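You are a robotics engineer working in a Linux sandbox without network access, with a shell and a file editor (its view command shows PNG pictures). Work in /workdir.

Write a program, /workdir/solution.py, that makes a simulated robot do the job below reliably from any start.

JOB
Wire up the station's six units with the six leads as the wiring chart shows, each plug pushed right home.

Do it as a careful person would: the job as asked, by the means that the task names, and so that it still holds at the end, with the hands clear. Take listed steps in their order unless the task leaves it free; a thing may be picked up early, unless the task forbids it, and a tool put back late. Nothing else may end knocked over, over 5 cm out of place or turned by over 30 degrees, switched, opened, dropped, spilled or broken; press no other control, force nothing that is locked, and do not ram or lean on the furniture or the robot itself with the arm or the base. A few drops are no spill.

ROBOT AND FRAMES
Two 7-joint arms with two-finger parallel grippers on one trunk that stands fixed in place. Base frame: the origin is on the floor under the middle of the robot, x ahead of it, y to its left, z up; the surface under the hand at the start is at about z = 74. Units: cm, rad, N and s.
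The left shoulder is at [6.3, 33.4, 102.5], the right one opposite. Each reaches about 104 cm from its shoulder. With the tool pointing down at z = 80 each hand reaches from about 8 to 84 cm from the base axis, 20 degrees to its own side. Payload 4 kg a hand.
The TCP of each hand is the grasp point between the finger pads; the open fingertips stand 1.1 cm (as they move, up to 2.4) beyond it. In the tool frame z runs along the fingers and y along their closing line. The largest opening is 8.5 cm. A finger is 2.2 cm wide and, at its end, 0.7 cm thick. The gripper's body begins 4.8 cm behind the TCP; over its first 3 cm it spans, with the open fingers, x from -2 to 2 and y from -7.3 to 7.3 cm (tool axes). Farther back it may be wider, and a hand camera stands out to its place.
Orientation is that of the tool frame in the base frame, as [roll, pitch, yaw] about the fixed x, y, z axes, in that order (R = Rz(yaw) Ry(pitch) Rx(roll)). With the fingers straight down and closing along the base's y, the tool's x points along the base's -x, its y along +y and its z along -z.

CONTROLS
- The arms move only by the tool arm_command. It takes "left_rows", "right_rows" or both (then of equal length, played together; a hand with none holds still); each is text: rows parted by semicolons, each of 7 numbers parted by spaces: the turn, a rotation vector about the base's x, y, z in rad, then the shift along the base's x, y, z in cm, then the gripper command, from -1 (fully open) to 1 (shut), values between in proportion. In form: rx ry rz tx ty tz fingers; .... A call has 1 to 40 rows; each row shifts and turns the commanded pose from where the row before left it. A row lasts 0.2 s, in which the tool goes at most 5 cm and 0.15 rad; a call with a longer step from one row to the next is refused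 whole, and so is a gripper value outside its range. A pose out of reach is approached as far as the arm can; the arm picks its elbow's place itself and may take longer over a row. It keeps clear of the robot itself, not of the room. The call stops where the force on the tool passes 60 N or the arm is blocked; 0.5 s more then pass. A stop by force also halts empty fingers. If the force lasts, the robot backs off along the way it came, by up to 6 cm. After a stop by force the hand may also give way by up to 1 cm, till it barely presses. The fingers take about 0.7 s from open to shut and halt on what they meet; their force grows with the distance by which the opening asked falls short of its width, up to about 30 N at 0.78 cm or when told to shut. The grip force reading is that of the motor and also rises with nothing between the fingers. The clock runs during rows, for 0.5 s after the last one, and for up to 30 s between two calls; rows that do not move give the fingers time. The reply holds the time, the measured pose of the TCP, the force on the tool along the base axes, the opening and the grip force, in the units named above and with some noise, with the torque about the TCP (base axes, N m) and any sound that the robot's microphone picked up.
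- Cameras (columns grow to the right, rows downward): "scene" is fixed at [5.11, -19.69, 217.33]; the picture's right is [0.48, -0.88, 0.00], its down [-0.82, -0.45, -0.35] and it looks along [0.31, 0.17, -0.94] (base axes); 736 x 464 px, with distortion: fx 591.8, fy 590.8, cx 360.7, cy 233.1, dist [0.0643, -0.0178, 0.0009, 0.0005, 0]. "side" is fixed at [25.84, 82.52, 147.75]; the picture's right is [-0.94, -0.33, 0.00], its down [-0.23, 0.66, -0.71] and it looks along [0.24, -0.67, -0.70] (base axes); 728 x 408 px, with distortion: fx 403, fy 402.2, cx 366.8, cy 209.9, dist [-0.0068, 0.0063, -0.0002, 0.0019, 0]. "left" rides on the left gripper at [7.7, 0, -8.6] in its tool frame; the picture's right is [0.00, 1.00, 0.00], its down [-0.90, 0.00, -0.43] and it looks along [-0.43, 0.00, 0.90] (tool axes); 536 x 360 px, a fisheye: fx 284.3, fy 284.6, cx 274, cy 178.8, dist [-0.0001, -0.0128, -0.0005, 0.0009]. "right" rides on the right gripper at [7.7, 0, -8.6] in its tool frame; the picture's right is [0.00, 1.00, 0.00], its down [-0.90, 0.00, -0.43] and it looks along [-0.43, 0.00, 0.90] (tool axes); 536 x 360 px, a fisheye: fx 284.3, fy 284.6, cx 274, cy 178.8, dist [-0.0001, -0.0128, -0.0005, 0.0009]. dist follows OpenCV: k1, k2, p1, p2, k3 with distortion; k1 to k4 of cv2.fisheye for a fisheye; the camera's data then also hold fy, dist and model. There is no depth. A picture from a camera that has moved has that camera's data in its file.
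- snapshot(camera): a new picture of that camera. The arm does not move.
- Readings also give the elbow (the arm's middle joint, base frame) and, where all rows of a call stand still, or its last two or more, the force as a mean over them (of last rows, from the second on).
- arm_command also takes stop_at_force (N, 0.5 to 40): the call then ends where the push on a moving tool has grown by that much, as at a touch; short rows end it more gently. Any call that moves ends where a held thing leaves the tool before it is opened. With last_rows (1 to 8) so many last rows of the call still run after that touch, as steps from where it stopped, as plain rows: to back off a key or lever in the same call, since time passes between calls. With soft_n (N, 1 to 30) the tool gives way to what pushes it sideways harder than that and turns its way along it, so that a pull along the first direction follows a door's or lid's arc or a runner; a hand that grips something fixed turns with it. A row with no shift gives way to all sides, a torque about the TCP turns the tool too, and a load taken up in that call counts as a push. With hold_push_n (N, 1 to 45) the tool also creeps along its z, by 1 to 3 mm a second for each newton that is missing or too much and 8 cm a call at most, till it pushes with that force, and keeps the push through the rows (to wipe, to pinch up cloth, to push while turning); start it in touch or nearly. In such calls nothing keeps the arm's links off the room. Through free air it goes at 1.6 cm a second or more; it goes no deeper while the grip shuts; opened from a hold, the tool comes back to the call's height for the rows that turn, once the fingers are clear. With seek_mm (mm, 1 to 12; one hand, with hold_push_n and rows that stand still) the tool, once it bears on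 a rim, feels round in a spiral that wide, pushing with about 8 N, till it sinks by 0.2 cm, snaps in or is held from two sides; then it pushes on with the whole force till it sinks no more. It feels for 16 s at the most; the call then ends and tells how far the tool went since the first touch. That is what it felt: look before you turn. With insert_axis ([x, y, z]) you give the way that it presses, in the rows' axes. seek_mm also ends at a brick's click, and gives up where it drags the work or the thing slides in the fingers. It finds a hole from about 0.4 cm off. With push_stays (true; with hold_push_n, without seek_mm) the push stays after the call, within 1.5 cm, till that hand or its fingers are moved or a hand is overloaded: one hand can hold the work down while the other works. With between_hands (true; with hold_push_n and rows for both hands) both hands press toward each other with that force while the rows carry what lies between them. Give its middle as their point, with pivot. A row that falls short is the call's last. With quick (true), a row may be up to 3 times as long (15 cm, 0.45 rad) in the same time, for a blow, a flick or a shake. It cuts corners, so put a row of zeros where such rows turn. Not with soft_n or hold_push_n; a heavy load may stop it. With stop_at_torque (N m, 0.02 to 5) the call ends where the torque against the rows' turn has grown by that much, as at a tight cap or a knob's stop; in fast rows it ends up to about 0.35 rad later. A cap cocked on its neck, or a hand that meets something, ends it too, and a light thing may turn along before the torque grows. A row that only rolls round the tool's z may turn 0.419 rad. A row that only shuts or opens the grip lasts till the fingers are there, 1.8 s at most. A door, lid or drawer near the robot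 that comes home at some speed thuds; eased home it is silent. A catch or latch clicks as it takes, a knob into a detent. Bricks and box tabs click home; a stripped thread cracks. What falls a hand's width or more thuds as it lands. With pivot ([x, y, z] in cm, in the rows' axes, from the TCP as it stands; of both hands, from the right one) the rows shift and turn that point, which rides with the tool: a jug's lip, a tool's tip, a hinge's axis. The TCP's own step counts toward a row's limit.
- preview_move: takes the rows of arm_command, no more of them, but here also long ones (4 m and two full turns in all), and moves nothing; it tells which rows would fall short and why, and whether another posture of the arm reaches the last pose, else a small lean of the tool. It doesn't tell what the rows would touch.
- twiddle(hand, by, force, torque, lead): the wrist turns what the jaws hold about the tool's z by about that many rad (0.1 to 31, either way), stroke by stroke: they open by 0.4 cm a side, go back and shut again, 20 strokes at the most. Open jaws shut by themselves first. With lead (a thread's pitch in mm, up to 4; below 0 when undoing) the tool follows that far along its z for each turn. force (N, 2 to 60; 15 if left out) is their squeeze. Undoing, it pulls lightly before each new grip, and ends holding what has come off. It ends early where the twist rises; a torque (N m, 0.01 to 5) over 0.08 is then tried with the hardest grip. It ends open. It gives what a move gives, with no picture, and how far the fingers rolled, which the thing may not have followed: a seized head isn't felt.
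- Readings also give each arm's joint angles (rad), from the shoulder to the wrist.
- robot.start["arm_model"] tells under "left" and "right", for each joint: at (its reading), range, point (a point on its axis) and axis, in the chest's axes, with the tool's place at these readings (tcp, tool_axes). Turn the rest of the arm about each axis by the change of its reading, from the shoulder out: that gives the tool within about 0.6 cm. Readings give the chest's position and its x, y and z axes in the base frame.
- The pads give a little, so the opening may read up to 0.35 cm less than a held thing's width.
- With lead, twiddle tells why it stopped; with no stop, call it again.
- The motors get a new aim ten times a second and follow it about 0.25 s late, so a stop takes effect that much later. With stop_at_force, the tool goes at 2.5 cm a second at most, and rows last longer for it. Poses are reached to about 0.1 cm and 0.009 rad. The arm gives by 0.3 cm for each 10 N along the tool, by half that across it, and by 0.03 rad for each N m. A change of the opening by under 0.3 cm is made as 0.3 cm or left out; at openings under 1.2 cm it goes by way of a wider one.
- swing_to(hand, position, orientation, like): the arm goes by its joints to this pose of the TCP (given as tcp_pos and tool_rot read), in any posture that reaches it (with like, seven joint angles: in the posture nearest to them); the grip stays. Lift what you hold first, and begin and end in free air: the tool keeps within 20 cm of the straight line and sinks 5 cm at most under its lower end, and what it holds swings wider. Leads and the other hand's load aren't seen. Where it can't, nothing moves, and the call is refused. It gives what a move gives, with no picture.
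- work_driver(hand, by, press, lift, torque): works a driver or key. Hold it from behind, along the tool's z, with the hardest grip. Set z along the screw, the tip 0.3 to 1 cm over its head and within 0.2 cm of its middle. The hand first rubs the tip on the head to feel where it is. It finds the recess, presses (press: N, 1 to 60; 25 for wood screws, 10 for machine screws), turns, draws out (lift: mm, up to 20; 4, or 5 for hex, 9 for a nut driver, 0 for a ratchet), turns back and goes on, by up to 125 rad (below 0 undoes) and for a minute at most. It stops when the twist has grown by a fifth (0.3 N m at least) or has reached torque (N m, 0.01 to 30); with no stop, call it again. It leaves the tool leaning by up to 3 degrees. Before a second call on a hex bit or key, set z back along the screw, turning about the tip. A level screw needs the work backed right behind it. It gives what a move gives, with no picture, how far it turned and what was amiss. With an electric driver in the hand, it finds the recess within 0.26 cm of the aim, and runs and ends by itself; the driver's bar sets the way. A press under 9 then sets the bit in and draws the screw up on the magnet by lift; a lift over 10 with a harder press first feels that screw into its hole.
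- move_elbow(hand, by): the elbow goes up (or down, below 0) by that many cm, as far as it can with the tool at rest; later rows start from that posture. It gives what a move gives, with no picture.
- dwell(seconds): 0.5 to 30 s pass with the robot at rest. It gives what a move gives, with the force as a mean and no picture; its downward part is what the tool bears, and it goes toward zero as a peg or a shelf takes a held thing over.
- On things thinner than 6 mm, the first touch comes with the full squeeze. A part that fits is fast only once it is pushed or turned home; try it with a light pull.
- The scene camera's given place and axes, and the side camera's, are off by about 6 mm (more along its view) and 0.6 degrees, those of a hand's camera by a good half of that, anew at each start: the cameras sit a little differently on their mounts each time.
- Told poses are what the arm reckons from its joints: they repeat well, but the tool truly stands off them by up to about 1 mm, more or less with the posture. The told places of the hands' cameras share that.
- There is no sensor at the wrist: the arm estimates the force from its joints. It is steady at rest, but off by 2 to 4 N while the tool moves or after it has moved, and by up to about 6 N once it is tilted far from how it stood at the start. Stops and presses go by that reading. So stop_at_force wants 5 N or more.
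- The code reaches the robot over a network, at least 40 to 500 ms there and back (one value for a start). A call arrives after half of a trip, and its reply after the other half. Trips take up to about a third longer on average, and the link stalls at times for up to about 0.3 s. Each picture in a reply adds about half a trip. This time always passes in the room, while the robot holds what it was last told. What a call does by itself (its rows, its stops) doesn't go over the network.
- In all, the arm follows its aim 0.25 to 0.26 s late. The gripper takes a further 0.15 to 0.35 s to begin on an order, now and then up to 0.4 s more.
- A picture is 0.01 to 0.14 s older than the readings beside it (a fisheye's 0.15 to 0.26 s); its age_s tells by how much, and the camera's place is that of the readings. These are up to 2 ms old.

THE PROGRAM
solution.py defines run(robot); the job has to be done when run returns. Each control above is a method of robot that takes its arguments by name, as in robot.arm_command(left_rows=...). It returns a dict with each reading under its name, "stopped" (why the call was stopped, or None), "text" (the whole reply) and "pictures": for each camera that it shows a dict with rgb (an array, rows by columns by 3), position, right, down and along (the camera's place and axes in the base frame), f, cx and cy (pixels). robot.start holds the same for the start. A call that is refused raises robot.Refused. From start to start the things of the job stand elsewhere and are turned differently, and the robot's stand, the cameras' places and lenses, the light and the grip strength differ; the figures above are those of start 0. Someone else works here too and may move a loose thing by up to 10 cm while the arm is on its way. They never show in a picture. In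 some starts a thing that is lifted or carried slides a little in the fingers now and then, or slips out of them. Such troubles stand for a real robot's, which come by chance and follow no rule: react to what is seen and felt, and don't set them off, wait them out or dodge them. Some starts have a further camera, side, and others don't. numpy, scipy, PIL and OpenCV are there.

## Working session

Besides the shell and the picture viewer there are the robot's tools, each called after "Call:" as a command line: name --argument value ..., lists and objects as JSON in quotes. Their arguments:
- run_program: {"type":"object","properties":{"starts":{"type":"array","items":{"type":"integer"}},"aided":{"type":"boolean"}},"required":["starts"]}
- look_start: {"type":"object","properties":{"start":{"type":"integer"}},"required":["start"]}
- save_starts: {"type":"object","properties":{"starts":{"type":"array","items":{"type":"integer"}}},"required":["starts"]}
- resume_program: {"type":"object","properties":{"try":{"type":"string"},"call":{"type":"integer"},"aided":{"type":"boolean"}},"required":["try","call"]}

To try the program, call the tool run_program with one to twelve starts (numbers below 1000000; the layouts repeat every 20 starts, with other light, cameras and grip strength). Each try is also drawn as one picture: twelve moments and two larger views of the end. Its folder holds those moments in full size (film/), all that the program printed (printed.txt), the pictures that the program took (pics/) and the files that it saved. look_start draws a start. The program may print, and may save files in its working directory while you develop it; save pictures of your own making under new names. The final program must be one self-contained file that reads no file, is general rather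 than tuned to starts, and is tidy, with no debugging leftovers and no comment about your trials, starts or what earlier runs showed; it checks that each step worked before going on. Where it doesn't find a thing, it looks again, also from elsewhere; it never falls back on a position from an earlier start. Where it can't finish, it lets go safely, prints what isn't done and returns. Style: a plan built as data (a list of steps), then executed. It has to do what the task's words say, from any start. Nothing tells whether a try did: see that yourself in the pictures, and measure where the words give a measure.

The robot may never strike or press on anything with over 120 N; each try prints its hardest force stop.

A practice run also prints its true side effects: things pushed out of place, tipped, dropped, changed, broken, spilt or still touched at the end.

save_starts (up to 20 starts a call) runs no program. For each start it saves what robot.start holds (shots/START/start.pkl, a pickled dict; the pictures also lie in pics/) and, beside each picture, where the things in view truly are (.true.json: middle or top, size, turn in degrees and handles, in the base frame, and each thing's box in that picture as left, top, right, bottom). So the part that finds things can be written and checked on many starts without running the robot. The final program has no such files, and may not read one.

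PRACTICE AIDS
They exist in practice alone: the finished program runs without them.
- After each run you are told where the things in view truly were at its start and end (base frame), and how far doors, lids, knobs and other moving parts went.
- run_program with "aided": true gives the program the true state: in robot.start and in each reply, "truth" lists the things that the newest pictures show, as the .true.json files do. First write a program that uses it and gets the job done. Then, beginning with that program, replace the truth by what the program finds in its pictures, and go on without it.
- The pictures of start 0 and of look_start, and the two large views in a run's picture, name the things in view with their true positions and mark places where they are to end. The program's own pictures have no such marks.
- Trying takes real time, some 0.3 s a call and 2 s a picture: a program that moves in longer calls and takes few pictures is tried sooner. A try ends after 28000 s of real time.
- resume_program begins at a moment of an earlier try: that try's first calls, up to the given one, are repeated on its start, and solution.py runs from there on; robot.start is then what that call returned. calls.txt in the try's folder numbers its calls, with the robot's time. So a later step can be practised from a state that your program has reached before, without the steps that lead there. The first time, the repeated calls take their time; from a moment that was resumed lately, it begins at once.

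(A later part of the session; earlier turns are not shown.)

```bash
cd /workdir && cat src/g_job.py | head -420
```

```text
# ---------------------------------------------------------------- the work

CARRY_HEIGHT = 8.0  # a held plug is lifted this far, clear of the plugs that are already in
PUSH = 28  # N, to seat a plug
HOME_GAP = 0.1  # a plug that has just snapped in may be seen to stand out this far
PLAY = 0.08  # after that, it is pressed again if it comes out by more than this
SURE = 0.72  # how well a plug's silhouette has to fit, to be surely no piece of cord
TRIES = 20  # for one lead
ROLL = 1.15  # a plug that is rolled this far comes to lie on its next face
READY_PLACES = [(46, 33, 34), (46, 20, 34), (46, 45, 34), (38, 33, 34), (46, 33, 42), (52, 28, 38)]
# Views of the sockets: the point looked at (y from the middle of a hand's half of the row), distance, yaw, tilt.
SOCKET_VIEWS = [(0.5, 27, 0.0, 0.2), (12.5, 21, 0.0, 0.4), (4.5, 24, -0.6, 0.4), (-9.5, 24, 0.6, 0.4),
                (-17.5, 21, 0.0, 0.4)]
# Views of the table: the camera's distance before the row, and from the row's middle.
TABLE_VIEWS = [(22, 24), (20, 36), (24, 14), (27, 30), (16, 19)]

# What a plug is moved for. socket: None if it is only in the way; other: the lead's other loose plug; pictures: of the
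# table; stretch: whether the cord is to be stretched out; roll: the angle to roll the plug by; snag: a point that the
# whole lead is to be drawn past.
Errand = namedtuple("Errand", "socket other pictures stretch roll snag", defaults=(False, 0.0, None))


def remedy(history):
    """What to do with a plug after these outcomes of the tries so far, and which way to roll it.

    A bunched-up cord twists and tips its plug over; stretched out, it mostly turns the plug back. If not, the plug
    is rolled, either way in turn: the cord's twist may undo one of them.
    """
    if history[-1:] == ["tipped"]:
        return "stretch", (-1, 0, 1)[history.count("tipped") % 3]
    if history[-2:] == ["refused", "refused"]:
        return "stretch", 0
    return "tow" if history[-2:] == ["missed", "missed"] else "put in", 0


class Wiring:
    """The steps of the job, and what is known about the station as it goes on."""

    def __init__(self, robot):
        self.robot, self.arms = robot, Arms(robot)
        self.troubles = Setback, robot.Refused, ValueError, IndexError, cv2.error  # the last three: a useless picture
        self.station, self.seated = None, set()
        self.limits = {}  # for each seated plug, how far it may be seen to stand out
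        self.flops = []  # places where the fingers got no hold
        self.phantoms = {colour: [] for colour in CHART}  # places where a closer look found no plug
        self.dice = np.random.default_rng(0)

    def free_sockets(self, colour):
        """The lead's sockets that still lack their plug, from left to right."""
        return sorted(set(CHART[colour]) - self.seated, key=lambda name: -self.station.sockets[name][1])

    def anchor(self, colour):
        """Where the cord of a lead that is plugged in at one end comes down to the table, or None."""
        for name in self.seated.intersection(CHART[colour]):
            return self.station.sockets[name] - 10 * self.station.axes[:, 0]
        return None

    def finished(self):
        return [colour for colour in CHART if not self.free_sockets(colour)]

    def among_loops(self, points):
        return any(self.station.under_loop(colour, points, 1.0).any() for colour in self.finished())

    # ------------------------------------------------------------ moving and looking

    def go(self, **poses):
        """Opens the hands and moves the named ones to their poses. A hand that is not named gets out of the way."""
        rows = {}
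        for hand in HANDS:
            self.arms.opening[hand] = FULL_OPENING
            pose = poses.get(hand, (np.array([40.0, 52.0 * SIDE[hand], TABLE_Z + 30]), tool_axes(0, 0)))
            rows[hand] = self.arms.rows(hand, [pose]) + [np.zeros(6)]
        if self.arms.send(rows):
            raise Setback("a hand was stopped on its way")

    def get_ready(self):
        """Brings both arms into the working posture. The robot does not find a way to every place."""
        for hand in HANDS:
            for x, y, z in READY_PLACES * 2:
                if not self.arms.in_posture(hand):
                    with contextlib.suppress(self.robot.Refused):
                        self.arms.swing(hand, np.array([x, y * SIDE[hand], TABLE_Z + z]))
            if not self.arms.in_posture(hand):
                raise Setback("the %s arm does not get into its working posture" % hand)

    def obstacles(self, but=()):
        """The units and the plugs that are in, as boxes in the station's frame."""
        places = [self.station.to_own(self.station.sockets[name]) for name in self.seated if name not in but]
        return np.array([*unit_boxes(), *[(place - (4.6, 0.9, 0.8), place + (0, 0.9, 0.8)) for place in places]])

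    def look(self, hand, but=(), gloss=False):
        place, axes = self.arms.pose(hand)
        solids = [self.station.to_base(corners(*box)) for box in self.obstacles(but)]
        solids += [place + corners(low - 0.2, high + 0.2) @ axes.T
                   for low, high in hand_boxes(self.arms.width(hand))[:-2]]
        return Layers(self.arms.look(hand), self.station, solids, gloss)

    def view_from(self, hand, target, offset, tilt):
        """The hand's pose for a look at the target from about that offset, as near to it as the arm reaches."""
        poses = [camera_pose(target + self.station.axes @ (offset - back * X), self.station.yaw, tilt + back / 24)
                 for back in (0, 2, -2, 4, -4, 6, 8, 10)]
        return max(poses, key=lambda pose: min(self.arms.reach_to_spare(hand, pose), 1.0))

    def best_hand(self, poses):
        """The hand that has the most reach to spare at these poses."""
        return max(HANDS, key=lambda hand: min(self.arms.reach_to_spare(hand, pose) for pose in poses))

    def hand_for(self, *places):
        """The hand that best reaches these places on the table, and the air above them."""
        return self.best_hand([(place + height * Z, tool_axes(0, 0)) for place in places for height in (2, 14)])

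    def gap(self, pose, opening):
        """How far the hand would be from the units and the plugs that are in."""
        points = pose[0] + hand_points(round(opening, 1)) @ pose[1].T
        return gap_to_boxes(self.station.to_own(points), self.obstacles())

    def look_at_table(self, number):
        before, aside = TABLE_VIEWS[number % len(TABLE_VIEWS)]
        poses = {hand: camera_pose(self.station.to_base([-before, aside * SIDE[hand], 36]), self.station.yaw, -0.05)
                 for hand in HANDS}
        self.go(**poses)
        if not all(map(self.arms.in_posture, HANDS)):
            self.get_ready()
            self.go(**poses)
        TAG[0] = 'survey'  # DEV
        return [self.look(hand) for hand in HANDS]

    # ------------------------------------------------------------ getting to know the station

    def find_station(self):
        views = [View(self.robot.start["pictures"][hand]) for hand in HANDS]
        for x, y in ((40, 22), (50, 30), (34, 12)):
            self.station, fit = find_station(views)
            log('station', self.station.origin.round(2), round(fit, 2))  # DEV
            if fit > 0.4:
                return
            self.go(**{hand: (np.array([x, y * SIDE[hand], TABLE_Z + 34]), tool_axes(0, 0)) for hand in HANDS})
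            views = [self.arms.look(hand) for hand in HANDS]
        raise Setback("the row of units is not in sight")

    def feel_table(self):
        """Touches a bare spot of the table with each hand, to learn its height."""
        pictures, heights = self.look_at_table(0), []
        for hand in HANDS:
            anywhere = Plug(COLOURS[0], self.station.to_base([20, 24 * SIDE[hand], 0]), 0.0, 0.0, 0.0, 0.0)
            spots = grid(self.station.to_base([0, 24 * SIDE[hand], 0]), *self.station.axes.T[:2],
                         np.arange(-22.0, -7), np.arange(-20.0, 21)).reshape(-1, 3)
            room = Clutter(pictures, self.station, anywhere, stereo=False).room("any", spots)
            poses = [(spot + fingertip(1.5) * Z, tool_axes(self.station.yaw, 0)) for spot in spots]
            spare = np.array([self.arms.reach_to_spare(hand, pose) for pose in poses])
            pose = poses[np.argmax(np.minimum(room, 3.5) + 0.15 * np.minimum(spare, 15))]
            self.go(**{hand: raised(pose, 14)})
            self.arms.opening[hand] = 1.5
            self.arms.move(hand, raised(pose, 5), step=2.0)
            if self.arms.creep(hand, raised(pose, -3), step=0.3):
                heights.append(self.arms.pose(hand)[0][2] - fingertip(1.5))
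            self.arms.move(hand, raised(pose, 14))
        log('table', heights)  # DEV
        if not heights:
            raise Setback("no table under the hands")
        table = np.mean([height for height in heights if height < min(heights) + 0.25])
        self.station = Station(*self.station.origin[:2], self.station.yaw, table)

    def measure_sockets(self):
        views = {hand: [] for hand in HANDS}
        for shift in (0.0, 4.0, -4.0):
            for y, distance, yaw, tilt in SOCKET_VIEWS:
                yaw += self.station.yaw
                sight = distance * tool_axes(yaw, tilt) @ (-0.31, 0, 0.95)
                self.go(**{hand: camera_pose(self.station.to_base([0, 21.5 * SIDE[hand] + y + shift, SOCKET_HEIGHT])
                                             - sight, yaw, tilt) for hand in HANDS})
                TAG[0] = 'cal'  # DEV
                for hand in HANDS:
                    views[hand].append(self.arms.look(hand))
            self.station, self.arms.mount, seen = calibrate(self.station, views)
            log('sockets', self.station.origin.round(2), round(self.station.yaw, 4), len(seen))  # DEV
            pickle.dump((self.station.origin, self.station.yaw, self.station.sockets), open('station.pk', 'wb'))  # DEV
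            if len(seen) >= len(SOCKETS) - 1:
                return
        if len(seen) < len(SOCKETS) / 2:
            raise Setback("the sockets are not where the units' model has them")

    # ------------------------------------------------------------ finding a plug and a grasp

    def loose_plugs(self, colour, pictures, view):
        """The lead's loose plugs from left to right, and the newest pictures. Looks further if some do not show."""
        count, found = len(self.free_sockets(colour)), []
        for more in range(len(TABLE_VIEWS)):
            pictures = self.look_at_table(view + more) if more else pictures
            found += [((plug.score > SURE) + plug.score - np.linalg.norm(plug.place - layers.view.place) / 100, plug)
                      for layers in pictures for plug in find_plugs(layers, self.station, colour)]
            plugs = []
            for _, plug in sorted(found, key=lambda pair: -pair[0]):
                if (len(plugs) < count and all(np.linalg.norm(plug.place - other.place) > 3.5 for other in plugs)
                        and all(np.linalg.norm(plug.place - place) > 1.0 for place in self.phantoms[colour])):
                    plugs.append(plug)
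            if sum(plug.score > SURE for plug in plugs) == count:
                break
        log('##', colour, [(self.station.to_own(p.place)[:2].round(1).tolist(), round(float(p.yaw), 2), round(float(p.score), 2)) for p in plugs])  # DEV
        plugs = [plug for plug in plugs if plug.score > SURE] or plugs or [self.far_end(colour, pictures)]
        return sorted(plugs, key=lambda plug: -plug.place[1]), pictures

    def far_end(self, colour, pictures):
        """A stand-in for a plug that does not show: the point of the lead that is farthest from its sockets."""
        root = self.anchor(colour)
        root = self.station.sockets[CHART[colour][0]] if root is None else root
        clutter = Clutter(pictures, self.station, Plug(colour, root, 0.0, 0.0, 0.0, 0.0), stereo=False)
        pieces, count = ndimage.label(ndimage.binary_dilation(clutter.own, iterations=8))
        if not count:
            raise Setback("the %s lead is not in sight" % colour, "lost")
        cells = clutter.spots[clutter.own & (pieces == np.bincount(pieces[clutter.own]).argmax())]
        end = cells[np.linalg.norm(cells - root, axis=1).argmax()]
        return Plug(colour, end + KINDS[colour].height / 2 * Z, math.atan2(*(end - root)[1::-1]), 0.0, 0.0, 0.0)

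    def inspect(self, hand, plug):
        """Looks at a plug from two sides. Returns its pose and what lies round it."""
        self.go(**{hand: self.view_from(hand, plug.place, np.array([-1.0, 0.0, 24.0]), -0.15)})
        TAG[0] = 'over'  # DEV
        pictures = [self.look(hand)]
        if plug.score:
            seen, plug = plug, fit_plug(plug, pictures, margins=(1.2, 0.5))
            if plug.score < 0.5 and seen.score > SURE:
                self.phantoms[plug.colour].append(seen.place)
                raise Setback("the plug is not where it was")
        sides = [self.view_from(hand, plug.place, np.array([-9.0, 9.0 * side, 22.0]), 0.0) for side in (1, -1)]
        self.go(**{hand: max(sides, key=lambda pose: self.arms.reach_to_spare(hand, pose))})
        TAG[0] = 'aside'  # DEV
        pictures.append(self.look(hand))
        if plug.score:
            flat = fit_either_way(plug, pictures, margins=(0.5,))
            propped = fit_plug(flat, pictures, (0, 1, 2, 3, 4), margins=(0.5,))
            plug = propped if propped.score > flat.score + 0.06 else flat
            log('  fit %.2f %.2f' % (flat.score, propped.score), truth_of(plug))  # DEV
        pickle.dump((tuple(plug), self.seated), open('plug%03d.pk' % (_N[0] - 1), 'wb'))  # DEV
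        return plug, Clutter(pictures, self.station, plug, stereo=True)

    def at_socket(self, grasp, socket, out=0.0, up=0.0):
        """The hand's pose that has the plug in line with the socket, that far out of it and above it."""
        place = self.station.sockets[socket] - (grasp.plug.kind.length / 2 + out) * self.station.axes[:, 0]
        return grasp.carrying(place + up * Z, self.station.axes)

    def body_grasp(self, plug, socket, hands, clutter=None):
        """The best grasp by the plug's body with which one of the hands can put it in, or None."""
        for grasp in body_grasps(plug, self.station.origin[2]) if abs(plug.yaw) < 3.0 else []:
            home = self.at_socket(grasp, socket)
            poses = (grasp.pose, raised(grasp.pose, CARRY_HEIGHT), home, self.at_socket(grasp, socket, 6, 4))
            for hand in hands:
                if (min(self.arms.reach_to_spare(hand, pose) for pose in poses) > 0
                        and (clutter is None or body_is_free(grasp, clutter))
                        and self.gap(grasp.pose, grasp.opening) > 0.4 and self.gap(home, plug.kind.width + 1) > 0.1):
                    return grasp._replace(hand=hand)
        return None

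    def draw_out(self, grasp):
        """The hand's pose once it has drawn the plug out from under what lies on it, and away from the row.

        The fingers only go up where they would come too near the units, or hook the loop of a finished lead.
        """
        shift = -3.5 * ahead(grasp.plug.yaw) @ self.station.axes
        x = self.station.to_own([grasp.plug.place, grasp.pose[0]])[:, 0]
        shift[0] = max(min(shift[0], -9 - x[0]), min(TABLE_EDGE + 3 - x.min(), 0), -12)
        path = np.linspace(grasp.pose[0], grasp.pose[0] + self.station.axes @ shift, 7)
        tight = min(self.gap((place, grasp.pose[1]), grasp.opening) for place in path[3::3]) < 0.4
        return path[0 if tight or self.among_loops(path) else -1] + 1.6 * Z, grasp.pose[1]

    def can_take(self, grasp):
        """Whether the hand can get to this grasp, clear of the units, and draw the plug out."""
        if self.gap(grasp.pose, grasp.opening) < 0.4:
            return False
        drawn = self.draw_out(grasp)
        return (min(self.arms.reach_to_spare(grasp.hand, pose) for pose in (grasp.pose, drawn)) > 0
                and self.arms.can_follow(grasp.hand, raised(grasp.pose, 12), grasp.pose, drawn))

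    def flops_at(self, grasp):
        """How many grasps near this one have failed since the last one that held."""
        return sum(np.linalg.norm((place - grasp.pose[0])[:2]) < 1.5 for place in self.flops)

    def cord_grasp(self, hand, plug, clutter, tries):
        """The best grasp by the cord near the plug. The more tries there have been, the more the choice varies."""
        roots = [self.station.sockets[name] for name in CHART[plug.colour] if name in self.seated]
        spots = [spot for spot in clutter.cord_spots(18) if all(np.linalg.norm(spot[0] - root) > 12 for root in roots)]
        grasps = [grasp._replace(hand=hand, cost=grasp.cost + 0.5 * tries * self.dice.random()
                                 + crowding(grasp, clutter) * (2 if self.among_loops(grasp.pose[0]) else 1)
                                 + 2 * self.flops_at(grasp))
                  for grasp in cord_grasps(plug, spots, self.station.origin[2])]
        for grasp in sorted(grasps, key=lambda grasp: grasp.cost):
            if self.can_take(grasp):
                log('  cord', hand, 'cost %.2f open %.1f' % (grasp.cost, grasp.opening), self.station.to_own(grasp.pose[0]).round(1), 'yaw %.2f' % yaw_of(grasp.pose[1]))  # DEV
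                return grasp
        raise Setback("no way to take hold of the lead")

    def towing_grasp(self, hand, plug, clutter, tries):
        """A grasp by which to move a plug: by either end of its body, which keeps it flat, or else by its cord."""
        facings = [plug._replace(yaw=yaw) for yaw in (plug.yaw, wrap(plug.yaw + math.pi)) if abs(yaw) < 2.2]
        for facing in facings if plug.score > SURE else []:
            for grasp in body_grasps(facing, self.station.origin[2]):
                upright, grasp = grasp.plug.roll == plug.roll, grasp._replace(hand=hand, plug=plug)
                if upright and not self.flops_at(grasp) and body_is_free(grasp, clutter) and self.can_take(grasp):
                    log('  by body', hand, 'cost %.2f' % grasp.cost, self.station.to_own(grasp.pose[0]).round(1))  # DEV
                    return grasp
        return self.cord_grasp(hand, plug, clutter, tries)

    def leash(self, plug, errand):
        """The point that a plug's cord runs to, and the least and the most distance at which to lay the plug down."""
        anchor = self.anchor(plug.colour)
        if errand.snag is not None:
            return errand.snag, CORD_LENGTH + 10, CORD_LENGTH + 15
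        if anchor is not None:
            return (anchor, CORD_LENGTH - 1, CORD_LENGTH) if errand.stretch else (anchor, 20.0, 25.0)
        anchor = errand.other.place if errand.other else plug.place - 30 * ahead(plug.yaw)
        least = CORD_LENGTH + 6 if errand.stretch else max(np.linalg.norm(plug.place - anchor) - 1.5, 24.0)
        return anchor, least, least + 5

    def spots_for(self, grasp, errand):
        """Spots to lay the plug down at, its heading at each, and what each costs.

        The plug is to have room round it, and its cord is to be neither taut nor bunched up.
        """
        plug, station = grasp.plug, self.station
        anchor, least, most = self.leash(plug, errand)
        _, y, z = station.to_own(plug.place)
        spots = grid(station.to_base([0, 0, z]), *station.axes.T[:2], np.arange(TABLE_EDGE + 5, -8.5),
                     np.arange(max(y - 30, -56), min(y + 30, 56))).reshape(-1, 3)
        away, held = (spots - anchor)[:, :2], yaw_of(grasp.pose[1])
        bearing = math.atan2(*(plug.place - anchor)[1::-1])
        twists = wrap(np.arctan2(away[:, 1], away[:, 0]) - bearing) + errand.stretch * wrap(bearing - plug.yaw)
        yaws = plug.yaw + np.clip(twists, -2.4 - held, 2.4 - held)
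        lines = spots + np.arange(-4.0, 3.5)[:, None, None] * np.stack([np.cos(yaws), np.sin(yaws), 0 * yaws], 1)
        room = np.minimum(Clutter(errand.pictures, station, plug, stereo=False).room("foreign", lines), 3.5)
        span = np.linalg.norm(away, axis=1)
        costs = (0.03 * np.linalg.norm(spots - plug.place, axis=1) + 0.3 * np.maximum(least - span, 0)
                 + 0.6 * np.maximum(span - most, 0) + 1.5 * np.maximum(abs(wrap(yaws)) - 2.0, 0)
                 - room.min(0) - 0.3 * room.mean(0) + 0.3 * self.dice.random(len(spots)))
        if errand.snag is not None:
            costs += 1.5 * np.maximum(least - span, 0)
        if errand.stretch:
            costs += 2.0 * (abs(plug.yaw + twists - yaws) + abs(span - np.clip(span, least, most)))
        elif errand.socket:
            costs += 0.06 * np.maximum(np.linalg.norm(spots - station.sockets[errand.socket], axis=1) - 15, 0)
        else:
            costs += 1.5 * np.maximum(station.to_own(spots)[:, 0] + 20, 0)
        return spots, yaws, costs

    def clear_spot(self, grasp, errand):
        """The hand's pose that lays the plug down at the best spot within its reach, if need be turned aside.

        The more cord hangs from the fingers, the farther they keep from the table's edge.
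        """
        plug, swerves, refused = grasp.plug, np.array([0.0, 0.6, -0.6, 1.2, -1.2]), []
        limit = TABLE_EDGE + 1.5 + min(np.linalg.norm((grasp.pose[0] - plug.place)[:2]), 9.0)
        spots, yaws, costs = self.spots_for(grasp, errand)
        for choice in np.argsort(costs[:, None] + 5 * abs(swerves), axis=None):
            spot, swerve = spots[choice // len(swerves)], swerves[choice % len(swerves)]
            if any(swerve == angle and np.linalg.norm(spot - place) < 3 for place, angle in refused):
                continue
            heading = turn(Z, yaws[choice // len(swerves)] + swerve - plug.yaw)
            pose = grasp.carrying(spot + 0.5 * abs(errand.roll) * Z, heading @ plug.axes @ turn(X, errand.roll))
            if (self.station.to_own(pose[0])[0] > limit and self.arms.reach_to_spare(grasp.hand, pose) > 2
                    and self.gap(pose, grasp.opening) > 1.0):
                if self.arms.can_follow(grasp.hand, raised(pose, CARRY_HEIGHT), pose):
                    log('  spot', self.station.to_own(pose[0]).round(1), 'yaw %.2f span %.1f swerve %.1f refused %d' % (yaw_of(pose[1]), np.linalg.norm((spot - self.leash(plug, errand)[0])[:2]), swerve, len(refused)))  # DEV
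                    return pose
                refused.append((spot, swerve))
        raise Setback("no room to lay the plug down")

    # ------------------------------------------------------------ handling a plug

    def take(self, grasp):
        """Comes down on a grasp and shuts the fingers. Returns the width of what they hold."""
        arms, hand = self.arms, grasp.hand
        self.flops.append(grasp.pose[0])
        arms.opening[hand] = grasp.opening
        arms.move(hand, raised(grasp.pose, 12))
        arms.reach(hand, raised(grasp.pose, 5))
        arms.creep(hand, grasp.pose)
        log('  down', (arms.pose(hand)[0] - grasp.pose[0]).round(2))  # DEV
        if arms.pose(hand)[0][2] > grasp.pose[0][2] + 0.3:
            raise Setback("the fingers came down on something")
        arms.grip(hand, 0)
        TAG[0] = 'shut'; arms.look(hand); log('  width', arms.width(hand))  # DEV
        if arms.width(hand) < 0.05:
            raise Setback("the fingers shut on nothing")
        self.flops.clear()
        return arms.width(hand)

    def carry(self, hand, *poses, step=1.0):
        stopped = self.arms.creep(hand, *poses, step=step)
        if self.arms.width(hand) < 0.05:
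            raise Setback("the lead slipped out of the fingers")
        if stopped:
            raise Setback("the lead caught on something")

    def release(self, hand, opening):
        self.arms.grip(hand, opening)
        place, axes = self.arms.aim[hand]
        self.arms.move(hand, (place - 3 * axes[:, 2], axes), step=1.0)
        self.arms.move(hand, (np.array([*self.arms.aim[hand][0][:2], self.station.origin[2] + 16]), axes))

    def let_go(self):
        """Sets down whatever a hand holds, and raises the hand."""
        for hand in HANDS:
            (place, axes), shut = self.arms.aim[hand], self.arms.opening[hand] == 0
            if shut and self.arms.width(hand) > 0.05 and place[2] > self.station.origin[2] + 3.2:
                self.arms.creep(hand, (np.array([*place[:2], self.station.origin[2] + 2.9]), axes))
            if shut or place[2] < TABLE_Z + 13:
                self.release(hand, self.arms.width(hand) + 1.0 if shut else self.arms.opening[hand])

    def lay_down(self, grasp, errand):
        """Carries what the hand holds to a clear spot, and lets go of it there."""
        hand, pose = grasp.hand, self.clear_spot(grasp, errand)
        place, axes = self.arms.aim[hand]
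        self.carry(hand, (np.array([*place[:2], pose[0][2] + CARRY_HEIGHT]), axes), raised(pose, CARRY_HEIGHT))
        TAG[0] = 'tow'; self.arms.look(hand)  # DEV
        self.arms.creep(hand, raised(pose, 0.2))
        self.release(hand, grasp.opening)

    def tow(self, grasp, errand):
        """Takes hold of a lead, and moves its plug to a clear spot."""
        self.take(grasp)
        self.carry(grasp.hand, raised(grasp.pose, 1.6), self.draw_out(grasp), step=0.5)
```

```bash
cd /workdir && sed -n 420,720p src/g_job.py; cat src/z_dev.py
```

```text
        self.carry(grasp.hand, raised(grasp.pose, 1.6), self.draw_out(grasp), step=0.5)
        self.lay_down(grasp, errand)

    def push_home(self, grasp, socket):
        """Feels the held plug into the socket and pushes. Returns "snapped", "stuck" (it only holds) or None."""
        arms, hand, kind, inward = self.arms, grasp.hand, grasp.plug.kind, self.station.axes[:, 0]
        before = self.at_socket(grasp, socket, kind.nose[0] + 0.4)
        nose = self.station.sockets[socket] - 0.4 * inward - before[0]

        def shove(distance, force):
            place, axes = arms.aim[hand]
            return arms.move(hand, (place + distance * inward, axes), step=0.25, stop_at_force=force)

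        arms.heard("snap")
        for width in (5, 9):
            arms.reach(hand, before, step=1.0)
            arms.rest(hand, 2, hold_push_n=PUSH, seek_mm=width, insert_axis=inward.tolist(), pivot=nose.tolist())
            log('  seek', 'snap' in arms.sounds, (arms.pose(hand)[0] - self.at_socket(grasp, socket)[0]).round(2))  # DEV
            if arms.heard("snap"):
                return "snapped"
            shove(3.5, PUSH)
            log('  push', 'snap' in arms.sounds, (arms.pose(hand)[0] - self.at_socket(grasp, socket)[0]).round(2))  # DEV
            if arms.heard("snap"):
                return "snapped"
            TAG[0] = 'nosnap'; arms.look(hand)  # DEV
            holds = shove(-2.0, TOUCH)
            if arms.width(hand) < 0.5:
                raise Setback("the plug slipped out of the fingers")
            if holds:
                log('  holds')  # DEV
                shove(3.5, PUSH)
                return "snapped" if arms.heard("snap") else "stuck"
        return None

    def put_in(self, grasp, errand, crowded):
        """Takes a plug by its body and seats it. A plug that does not go in is laid down again.

        The width of the grip tells whether the plug lies flat, unless another plug is near enough to be caught too.
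        """
        hand, kind, socket = grasp.hand, grasp.plug.kind, errand.socket
        width = self.take(grasp)
        on_its_side = kind.height - 0.13 < width < (kind.width + kind.height) / 2
        on_an_edge = kind.width + 0.22 < width < math.hypot(kind.width, kind.height) + 0.1
        if not kind.round and (on_its_side or on_an_edge and not crowded):
            raise Setback("the plug does not lie flat", "tipped")
        if not kind.width - 0.13 < width < kind.width + (0.13 if kind.round else 0.23):
            raise Setback("the fingers hold something else than the plug's body")
        lifted = raised(grasp.pose, CARRY_HEIGHT)
        clear = lifted[0] - max(self.station.to_own(grasp.plug.place)[0] + 8, 0) * self.station.axes[:, 0], lifted[1]
        self.carry(hand, lifted, clear, self.at_socket(grasp, socket, 6, 4), self.at_socket(grasp, socket, 4))
        TAG[0] = 'held'; self.arms.look(hand)  # DEV
        outcome = self.push_home(grasp, socket)
        if not outcome:
            self.carry(hand, self.at_socket(grasp, socket, 6), step=0.5)
            self.lay_down(grasp, errand)
            raise Setback("the plug does not go in", "refused")
        self.seated.add(socket)
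        self.limits[socket] = HOME_GAP if outcome == "snapped" else -math.inf
        self.release(hand, kind.width + 1.0)
        self.check(grasp.plug.colour, socket)

    # ------------------------------------------------------------ checking a plug

    def plug_in_socket(self, colour, socket):
        """Looks down on a socket. Returns the hand that looked, and the plug in the socket or None."""
        kind, station = KINDS[colour], self.station
        home = Plug(colour, station.sockets[socket] - kind.length / 2 * station.axes[:, 0], station.yaw, 0.0, 0.0, 0.0)
        for offset in ((-3.5, 0.0, 21.0), (-3.0, 3.5, 22.0), (-3.0, -3.5, 22.0)):
            choices = [(hand, camera_pose(home.place + station.axes @ offset, station.yaw + yaw, 0.0))
                       for yaw in (0.0, 0.7, -0.7, 1.4, -1.4) for hand in HANDS]
            hand, pose = max(choices, key=lambda choice: min(self.arms.reach_to_spare(*choice), 1.0)
                             + 0.01 * self.arms.reach_to_spare(choice[0], choices[0][1]))
            self.go(**{hand: pose})
            TAG[0] = 'seated'  # DEV
            plug = fit_plug(home, [self.look(hand, but=[socket], gloss=colour == "black")])
            log('  seated', socket, '%.2f' % plug.score, (plug.place - home.place).round(2), truth_of(home))  # DEV
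            if plug.score > 0.55 and np.linalg.norm(plug.place - home.place) < 1.0 and abs(plug.yaw - home.yaw) < 0.3:
                return hand, plug
        return hand, None

    def check(self, colour, socket):
        """Makes sure that the plug has snapped in and is still right home; if not, straightens and presses it.

        Returns whether it was home at once.
        """
        for presses, pitch in enumerate((0.0, 0.05, -0.05)):
            hand, plug = self.plug_in_socket(colour, socket)
            if plug is None:
                self.seated.discard(socket)
                return False
            out = (self.station.sockets[socket] - plug.place) @ self.station.axes[:, 0] - plug.kind.length / 2
            if out < self.limits[socket]:
                self.limits[socket] = min(self.limits[socket], out + PLAY)
                return presses == 0
            plug = plug._replace(place=plug.place - 2 * pitch * Z, pitch=pitch)
            grasp = body_grasps(plug, plug.place[2] - plug.kind.height / 2 - 0.2)[0]._replace(hand=hand)
            self.take(grasp)
            self.arms.move(hand, self.at_socket(grasp, socket, out), spin=0.04)
            self.arms.move(hand, self.at_socket(grasp, socket, -3.3), step=0.25, stop_at_force=PUSH + 4 * presses)
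            log('  pressed', 'snap' in self.arms.sounds)  # DEV
            self.release(hand, grasp.opening)
            self.limits[socket] = HOME_GAP if self.arms.heard("snap") else self.limits[socket] + PLAY / 2
        return False

    def take_stock(self):
        """After the sound of a plug coming out, finds which one it was."""
        if self.arms.heard("pop"):
            print("A plug was heard to come out.")
            for colour, sockets in CHART.items():
                for socket in self.seated.intersection(sockets):
                    self.check(colour, socket)

    # ------------------------------------------------------------ the steps

    def attempt(self, action, colour, *arguments):
        """Tries an action for a lead. Returns its outcome, or the setback that it met, with the hands free again."""
        if self.arms.reply['t'] > 2200: raise TimeUp()  # DEV
        try:
            self.take_stock()
            return action(colour, *arguments)
        except self.troubles as error:
            log('  SETBACK', repr(error), '' if isinstance(error, Setback) else traceback.format_exc()); mark('!(%s)' % str(error)[-22:])  # DEV
            print("Setback with the %s lead: %s." % (colour, error))
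            self.let_go()
            return error if isinstance(error, Setback) else Setback(str(error))

    def persist(self, action, colour, times):
        """Repeats an action until it finds nothing left to do. It is told how many setbacks it has met."""
        setbacks = 0
        for _ in range(times):
            outcome = self.attempt(action, colour, setbacks)
            if outcome is True:
                return
            setbacks += isinstance(outcome, Setback)

    def snags(self, plugs, pictures):
        """The points where a loose lead may be threaded through a finished loop that is far from its own sockets."""
        snags, sockets = np.zeros((0, 3)), [self.station.sockets[name] for name in CHART[plugs[0].colour]]
        for loop in self.finished():
            lying = leads_within(pictures, self.station, functools.partial(self.station.under_loop, loop))
            own = lying[plugs[0].colour]
            own = own[cdist(own, [plug.place for plug in plugs]).max(1) < CORD_LENGTH + 4]
            touching = own[cdist(own, lying[loop]).min(1, initial=9.0) < 0.7]
            log('    snag', loop, '%.1f %.1f %.1f' % (length_of(own), length_of(touching), cdist(touching, sockets).sum(1).max(initial=0)))  # DEV
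            if length_of(own) > 4 and length_of(touching) > 0.6:
                snags = np.concatenate([snags, touching])
        return snags if cdist(snags, sockets).sum(1).max(initial=0) > CORD_LENGTH + 18 else snags[:0]

    def draw_from_loops(self, colour, number):
        """Pulls a loose lead toward its sockets, out of the loops that it lies in. Returns whether it lay free."""
        plugs, pictures = self.loose_plugs(colour, self.look_at_table(number), number)
        snags = self.snags(plugs, pictures)
        if not len(snags):
            return True
        socket = max(CHART[colour], key=lambda name: np.linalg.norm(self.station.sockets[name] - snags.mean(0)))
        way = math.copysign(1, self.station.sockets[socket][1] - snags[:, 1].mean())
        plug = max(plugs, key=lambda plug: way * plug.place[1])
        snag = snags[cdist(snags, [plug.place]).argmin()]
        goal = self.station.to_base([-20, self.station.to_own(snag)[1] + way * (CORD_LENGTH + 5), 0])
        hand = self.hand_for(plug.place, goal)
        self.tow(self.towing_grasp(hand, *self.inspect(hand, plug), number), Errand(socket, None, pictures, snag=snag))
        mark(colour[0] + '<')  # DEV
        return False

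    def move_one_aside(self, colour, number):
        """Moves one end of a loose lead away from where this lead will hang. Returns whether none lay there."""
        pictures, region = self.look_at_table(number), functools.partial(self.station.under_loop, colour, margin=-3)
        others = [other for other, points in leads_within(pictures, self.station, region).items()
                  if other != colour and self.anchor(other) is None and length_of(points) > 5]
        log('#### room for', colour, others)  # DEV
        if not others:
            return True
        plugs, pictures = self.loose_plugs(others[number % len(others)], pictures, number)
        plugs.sort(key=lambda plug: -self.station.to_own(plug.place)[0])
        hand = self.hand_for(plugs[0].place)
        self.tow(self.towing_grasp(hand, *self.inspect(hand, plugs[0]), number),
                 Errand(None, plugs[1] if len(plugs) > 1 else None, pictures))
        mark(plugs[0].colour[0] + '>')  # DEV
        return False

    def untangle(self, colour):
        """Frees this lead from the finished ones, so that it does not tug at them when it is lifted."""
        if self.finished():
            self.persist(self.draw_from_loops, colour, 4)

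    def make_room(self, colour):
        """Clears the table where this lead will hang, so that no other lead is caught under it."""
        self.persist(self.move_one_aside, colour, 6)

    def choose_plug(self, plugs, misses):
        """Which of a lead's loose plugs comes next, and its socket."""
        free = self.free_sockets(plugs[0].colour)
        if len(plugs) < len(free):
            free = [min(free, key=lambda name: np.linalg.norm(self.station.sockets[name] - plugs[0].place))]
        pairs = list(zip(plugs, free))
        # The end that has to go outward comes first: it draws the other end along.
        if sum(plug.place[1] - self.station.sockets[name][1] for plug, name in pairs) > 0:
            pairs.reverse()
        pairs.sort(key=lambda pair: self.body_grasp(*pair, HANDS) is None)
        return pairs[misses // 2 % len(pairs)]

    def advance(self, colour, history):
        """Does the next thing for a lead: puts a plug in, or first moves it. Returns which it did."""
        misses, (what, way) = history.count("missed"), remedy(history)
        plugs, pictures = self.loose_plugs(colour, self.look_at_table(misses), misses)
        plug, socket = self.choose_plug(plugs, misses)
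        other = next((other for other in plugs if other is not plug), None)
        errand = Errand(socket, other, pictures, what == "stretch")
        poses = [(plug.place + 2 * Z, tool_axes(plug.yaw, 0.1)), (plug.place + 14 * Z, tool_axes(0, 0))]
        if self.body_grasp(plug, socket, HANDS):
            poses.append((self.station.sockets[socket] + 2 * Z, tool_axes(self.station.yaw, 0.15)))
        hand = self.best_hand(poses)
        plug, clutter = self.inspect(hand, plug)
        if what == "put in" and plug.score > 0.55:
            grasp = self.body_grasp(plug, socket, [hand], clutter)
            if grasp and self.arms.can_follow(hand, raised(grasp.pose, 12), grasp.pose):
                log('  body', hand, socket, 'cost %.2f lean %.1f open %.1f' % (grasp.cost, grasp.plug.roll, grasp.opening))  # DEV
                self.put_in(grasp, errand, crowded=clutter.room("thick", plug.place) < 2.5)
                mark(colour[0] + '+')  # DEV
                return "in" if socket in self.seated else "refused"
        grasp = sleeve_grasp(plug, -0.25 * way, self.station.origin[2])._replace(hand=hand)
        log('  sleeve', way, crowding(grasp, clutter))  # DEV
        if errand.stretch and not plug.kind.round and crowding(grasp, clutter) < 4 and self.can_take(grasp):
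            self.tow(grasp, errand._replace(roll=ROLL * way))
            mark(colour[0] + '@%d' % way)  # DEV
            return "moved"
        choose = self.towing_grasp if what == "put in" and history.count("moved") % 2 == 0 else self.cord_grasp
        self.tow(choose(hand, plug, clutter, len(history)), errand)
        mark(colour[0] + '~@'[errand.stretch])  # DEV
        return "moved"

    def connect(self, colour):
        """Puts both plugs of a lead in."""
        history, trouble = [], Setback("the plugs cannot be brought to their sockets")
        for _ in range(TRIES):
            if not self.free_sockets(colour) or history.count("lost") > 2:
                break
            outcome = self.attempt(self.advance, colour, history)
            if isinstance(outcome, Setback):
                outcome, trouble = outcome.sort, outcome
            history = [] if outcome == "in" else history + [outcome]
        if self.free_sockets(colour):
            raise trouble

    def check_all(self):
        """Looks at every plug and mends what is amiss, until one round finds all of them home."""
        for _ in range(4):
            self.arms.heard("pop")
            doubtful = [colour for colour, sockets in CHART.items() for socket in sockets
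                        if socket in self.seated and self.attempt(self.check, colour, socket) is not True]
            amiss = [colour for colour in CHART if colour in doubtful or self.free_sockets(colour)]
            if not amiss:
                return
            mark('amiss %s' % amiss)  # DEV
            for colour in amiss:
                self.attempt(self.connect, colour)
        raise Setback("not seen to be right home: " + ", ".join(amiss))


Step = namedtuple("Step", "title action arguments vital")


def make_plan():
    plan = [Step("get the arms ready", Wiring.get_ready, (), True),
            Step("find the station", Wiring.find_station, (), True),
            Step("feel the table's height", Wiring.feel_table, (), True),
            Step("measure the sockets", Wiring.measure_sockets, (), True)]
    for colour in ("yellow", "white", "green", "orange", "black", "red"):
        plan += [Step("untangle the %s lead" % colour, Wiring.untangle, (colour,), False),
                 Step("make room for the %s lead" % colour, Wiring.make_room, (colour,), False),
                 Step("connect the %s lead" % colour, Wiring.connect, (colour,), False)]
    return plan + [Step("check every plug", Wiring.check_all, (), False),
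                   Step("take the hands away", Wiring.go, (), False)]


def run(robot):
    wiring = Wiring(robot)
    for step in make_plan():
        try:
            step.action(wiring, *step.arguments)
        except TimeUp: print('TIME UP'); wiring.go(); break  # DEV
        except wiring.troubles as error:
            print("Could not %s: %s." % (step.title, error))
            wiring.let_go()
            if step.vital:
                break
    missing = ["%s in %s %s" % (colour, *name) for colour, names in CHART.items() for name in names
               if name not in wiring.seated]
    print("Not plugged in: " + ", ".join(missing) if missing else "All twelve plugs are in.")
    print('t', wiring.arms.reply['t'])  # DEV
# ---- DEV helpers
import pickle, time, traceback
class TimeUp(Exception): pass
_N = [0]; TAG = ['']; _LOG = open('trace.txt', 'w') if __name__ != 'sol' else None
def trace(arms, parts, options):
    r = arms.reply
    extra = [l[:150] for l in r['text'].split('\n') if not any(l.startswith(k) for k in ('left_', 'right_', 'chest', 't:', 'left joints', 'right joints'))]
    for h, p in parts.items():
        _LOG.write('t=%.1f %s n=%d d=%s o=%.2f %s -> %s %s F %s T %s w %.2f gf %.1f J %s %s\n' % (r['t'], h, len(p), np.sum(p, 0).round(2).tolist(), arms.opening[h], options or '', r[h+'_tcp_pos'], r[h+'_tool_rot'], r[h+'_ft_force'], r[h+'_ft_torque'], r[h+'_grip_width'], r[h+'_grasp_force'], np.round(r[h+'_joint angles'], 1).tolist(), extra))
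    _LOG.flush()
TRUTH = [None]
def keep(arms, h, r):
    p = dict(r['pictures'][h]); p['tcp'], p['tool'] = arms.pose(h); p['width'] = arms.width(h); p['truth'] = r.get('truth'); p['mount'] = arms.mount[h].copy(); p['hand'] = h; p['t'] = arms.reply['t']
    p['poses'] = {k: arms.pose(k) for k in HANDS}
    TRUTH[0] = r.get('truth')
    name = 'p%03d_%s_%s.pkl' % (_N[0], h, TAG[0]); _N[0] += 1
    _LOG.write('   picture %s\n' % name)
    pickle.dump(p, open(name, 'wb'))

def log(*a): print(*a, file=_LOG, flush=True) if _LOG else print(*a)
def mark(s): print(s, end=' ', flush=True)
def truth_of(plug):
    ts = [t for t in TRUTH[0] or [] if t['name'] == plug.colour+' plug']
    if not ts: return ''
    t = min(ts, key=lambda t: np.linalg.norm(plug.place-t['centre']))
    return 'err %s yaw %.2f pitch %.2f tilt %s size %s' % (((plug.place-t['centre']) @ turn(Z, plug.yaw)).round(2), wrap(plug.yaw-math.radians(t['yaw']+90)), plug.pitch, t.get('tilt'), t['size'])
```

```bash
cd /workdir && grep -n "" runs/036_start231/trace.txt | awk 'length<400' | head -5; wc -l runs/036_start231/trace.txt; grep -n -i "reach\|short" runs/036_start231/trace.txt | cut -c1-300 | head -40
```

```text
1:station [ 71.18 -16.34  74.  ] 0.59
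2:t=26.3 left n=6 d=[0.0, 0.05, 0.01, 10.11, -12.48, -6.92] o=8.50  -> [56.09, 7.43, 101.07] [3.136, -0.047, -3.138] F [0.8, 1.2, -2.1] T [-0.12, 0.19, 0.14] w 8.52 gf 0.0 J [0.1, 0.8, -0.8, 1.0, -2.6, -1.6, -0.8] []
3:t=26.3 right n=6 d=[0.01, 0.05, 0.01, 10.56, -7.46, -7.0] o=8.50  -> [56.53, -40.45, 100.99] [3.138, -0.054, -3.133] F [0.9, -0.6, 0.4] T [-0.08, 0.01, -0.23] w 8.52 gf 0.1 J [-0.5, 0.7, -0.8, 1.2, -2.7, -1.5, -0.2] []
4:   picture p000_left_survey.pkl
5:   picture p001_right_survey.pkl
1853 runs/036_start231/trace.txt
437:t=599.4 left n=3 d=[0.0, 0.0, 0.0, 0.0, 0.0, 11.3] o=1.60  -> [55.42, 17.32, 83.17] [2.244, 0.002, -1.133] F [-0.2, -0.8, -1.4] T [0.07, 0.13, -0.07] w 1.60 gf 0.0 J [-0.0, 1.4, -0.7, 0.5, -3.1, -2.1, -2.3] ['left hand out of reach, approached as far as the arm can: row 2 (row 2: joint 5, 6 at i
438:t=600.7 left n=18 d=[-0.61, -0.86, -1.83, 1.46, -9.89, 17.83] o=8.50  -> [55.35, 17.24, 83.59] [2.255, -0.019, -1.17] F [-1.3, -0.4, -0.5] T [0.0, 0.0, 0.09] w 8.48 gf 0.1 J [-0.0, 1.4, -0.7, 0.5, -3.0, -2.1, -2.3] ['left hand out of reach, approached as far as the arm can: row 1 (row 1: joint 5
439:t=600.7 right n=18 d=[-0.0, 0.05, 0.0, 17.01, 11.43, -3.0] o=8.50  -> [42.86, -50.08, 103.51] [-3.138, -0.007, -3.14] F [0.8, -0.3, -0.9] T [-0.1, 0.11, -0.18] w 8.52 gf 0.0 J [-1.2, 0.5, -1.2, 1.6, -2.7, -1.4, -0.0] ['left hand out of reach, approached as far as the arm can: row 1 (row 1: joint
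657:t=905.0 left n=3 d=[0.0, 0.0, 0.0, 0.0, 0.0, 10.11] o=1.60  -> [55.78, 17.22, 79.94] [2.407, -0.244, -1.669] F [-1.4, 1.2, -0.5] T [-0.22, -0.08, 0.28] w 1.60 gf 0.1 J [0.1, 1.4, -0.4, 0.4, -3.1, -2.0, -1.7] ['left hand out of reach, approached as far as the arm can: row 1 (row 1: joint 5, 6 at 
1349:t=1747.8 left n=18 d=[-0.6, -0.88, -1.86, 2.31, -9.74, 11.03] o=8.50  -> [54.51, 17.2, 90.02] [2.241, -0.002, -1.094] F [-0.1, -2.1, -0.8] T [0.07, 0.11, -0.12] w 8.52 gf 0.1 J [-0.1, 1.3, -0.8, 0.6, -3.1, -2.1, -2.4] ['left hand out of reach, approached as far as the arm can: row 1 (row 1: joi
1350:t=1747.8 right n=18 d=[-0.0, 0.05, 0.0, 17.01, 11.43, -3.0] o=8.50  -> [42.84, -50.23, 103.59] [-3.138, -0.014, 3.137] F [-0.4, -0.9, 0.7] T [-0.01, -0.1, -0.3] w 8.52 gf 0.0 J [-1.1, 0.4, -0.9, 1.6, -2.8, -1.4, 0.1] ['left hand out of reach, approached as far as the arm can: row 1 (row 1: join
```

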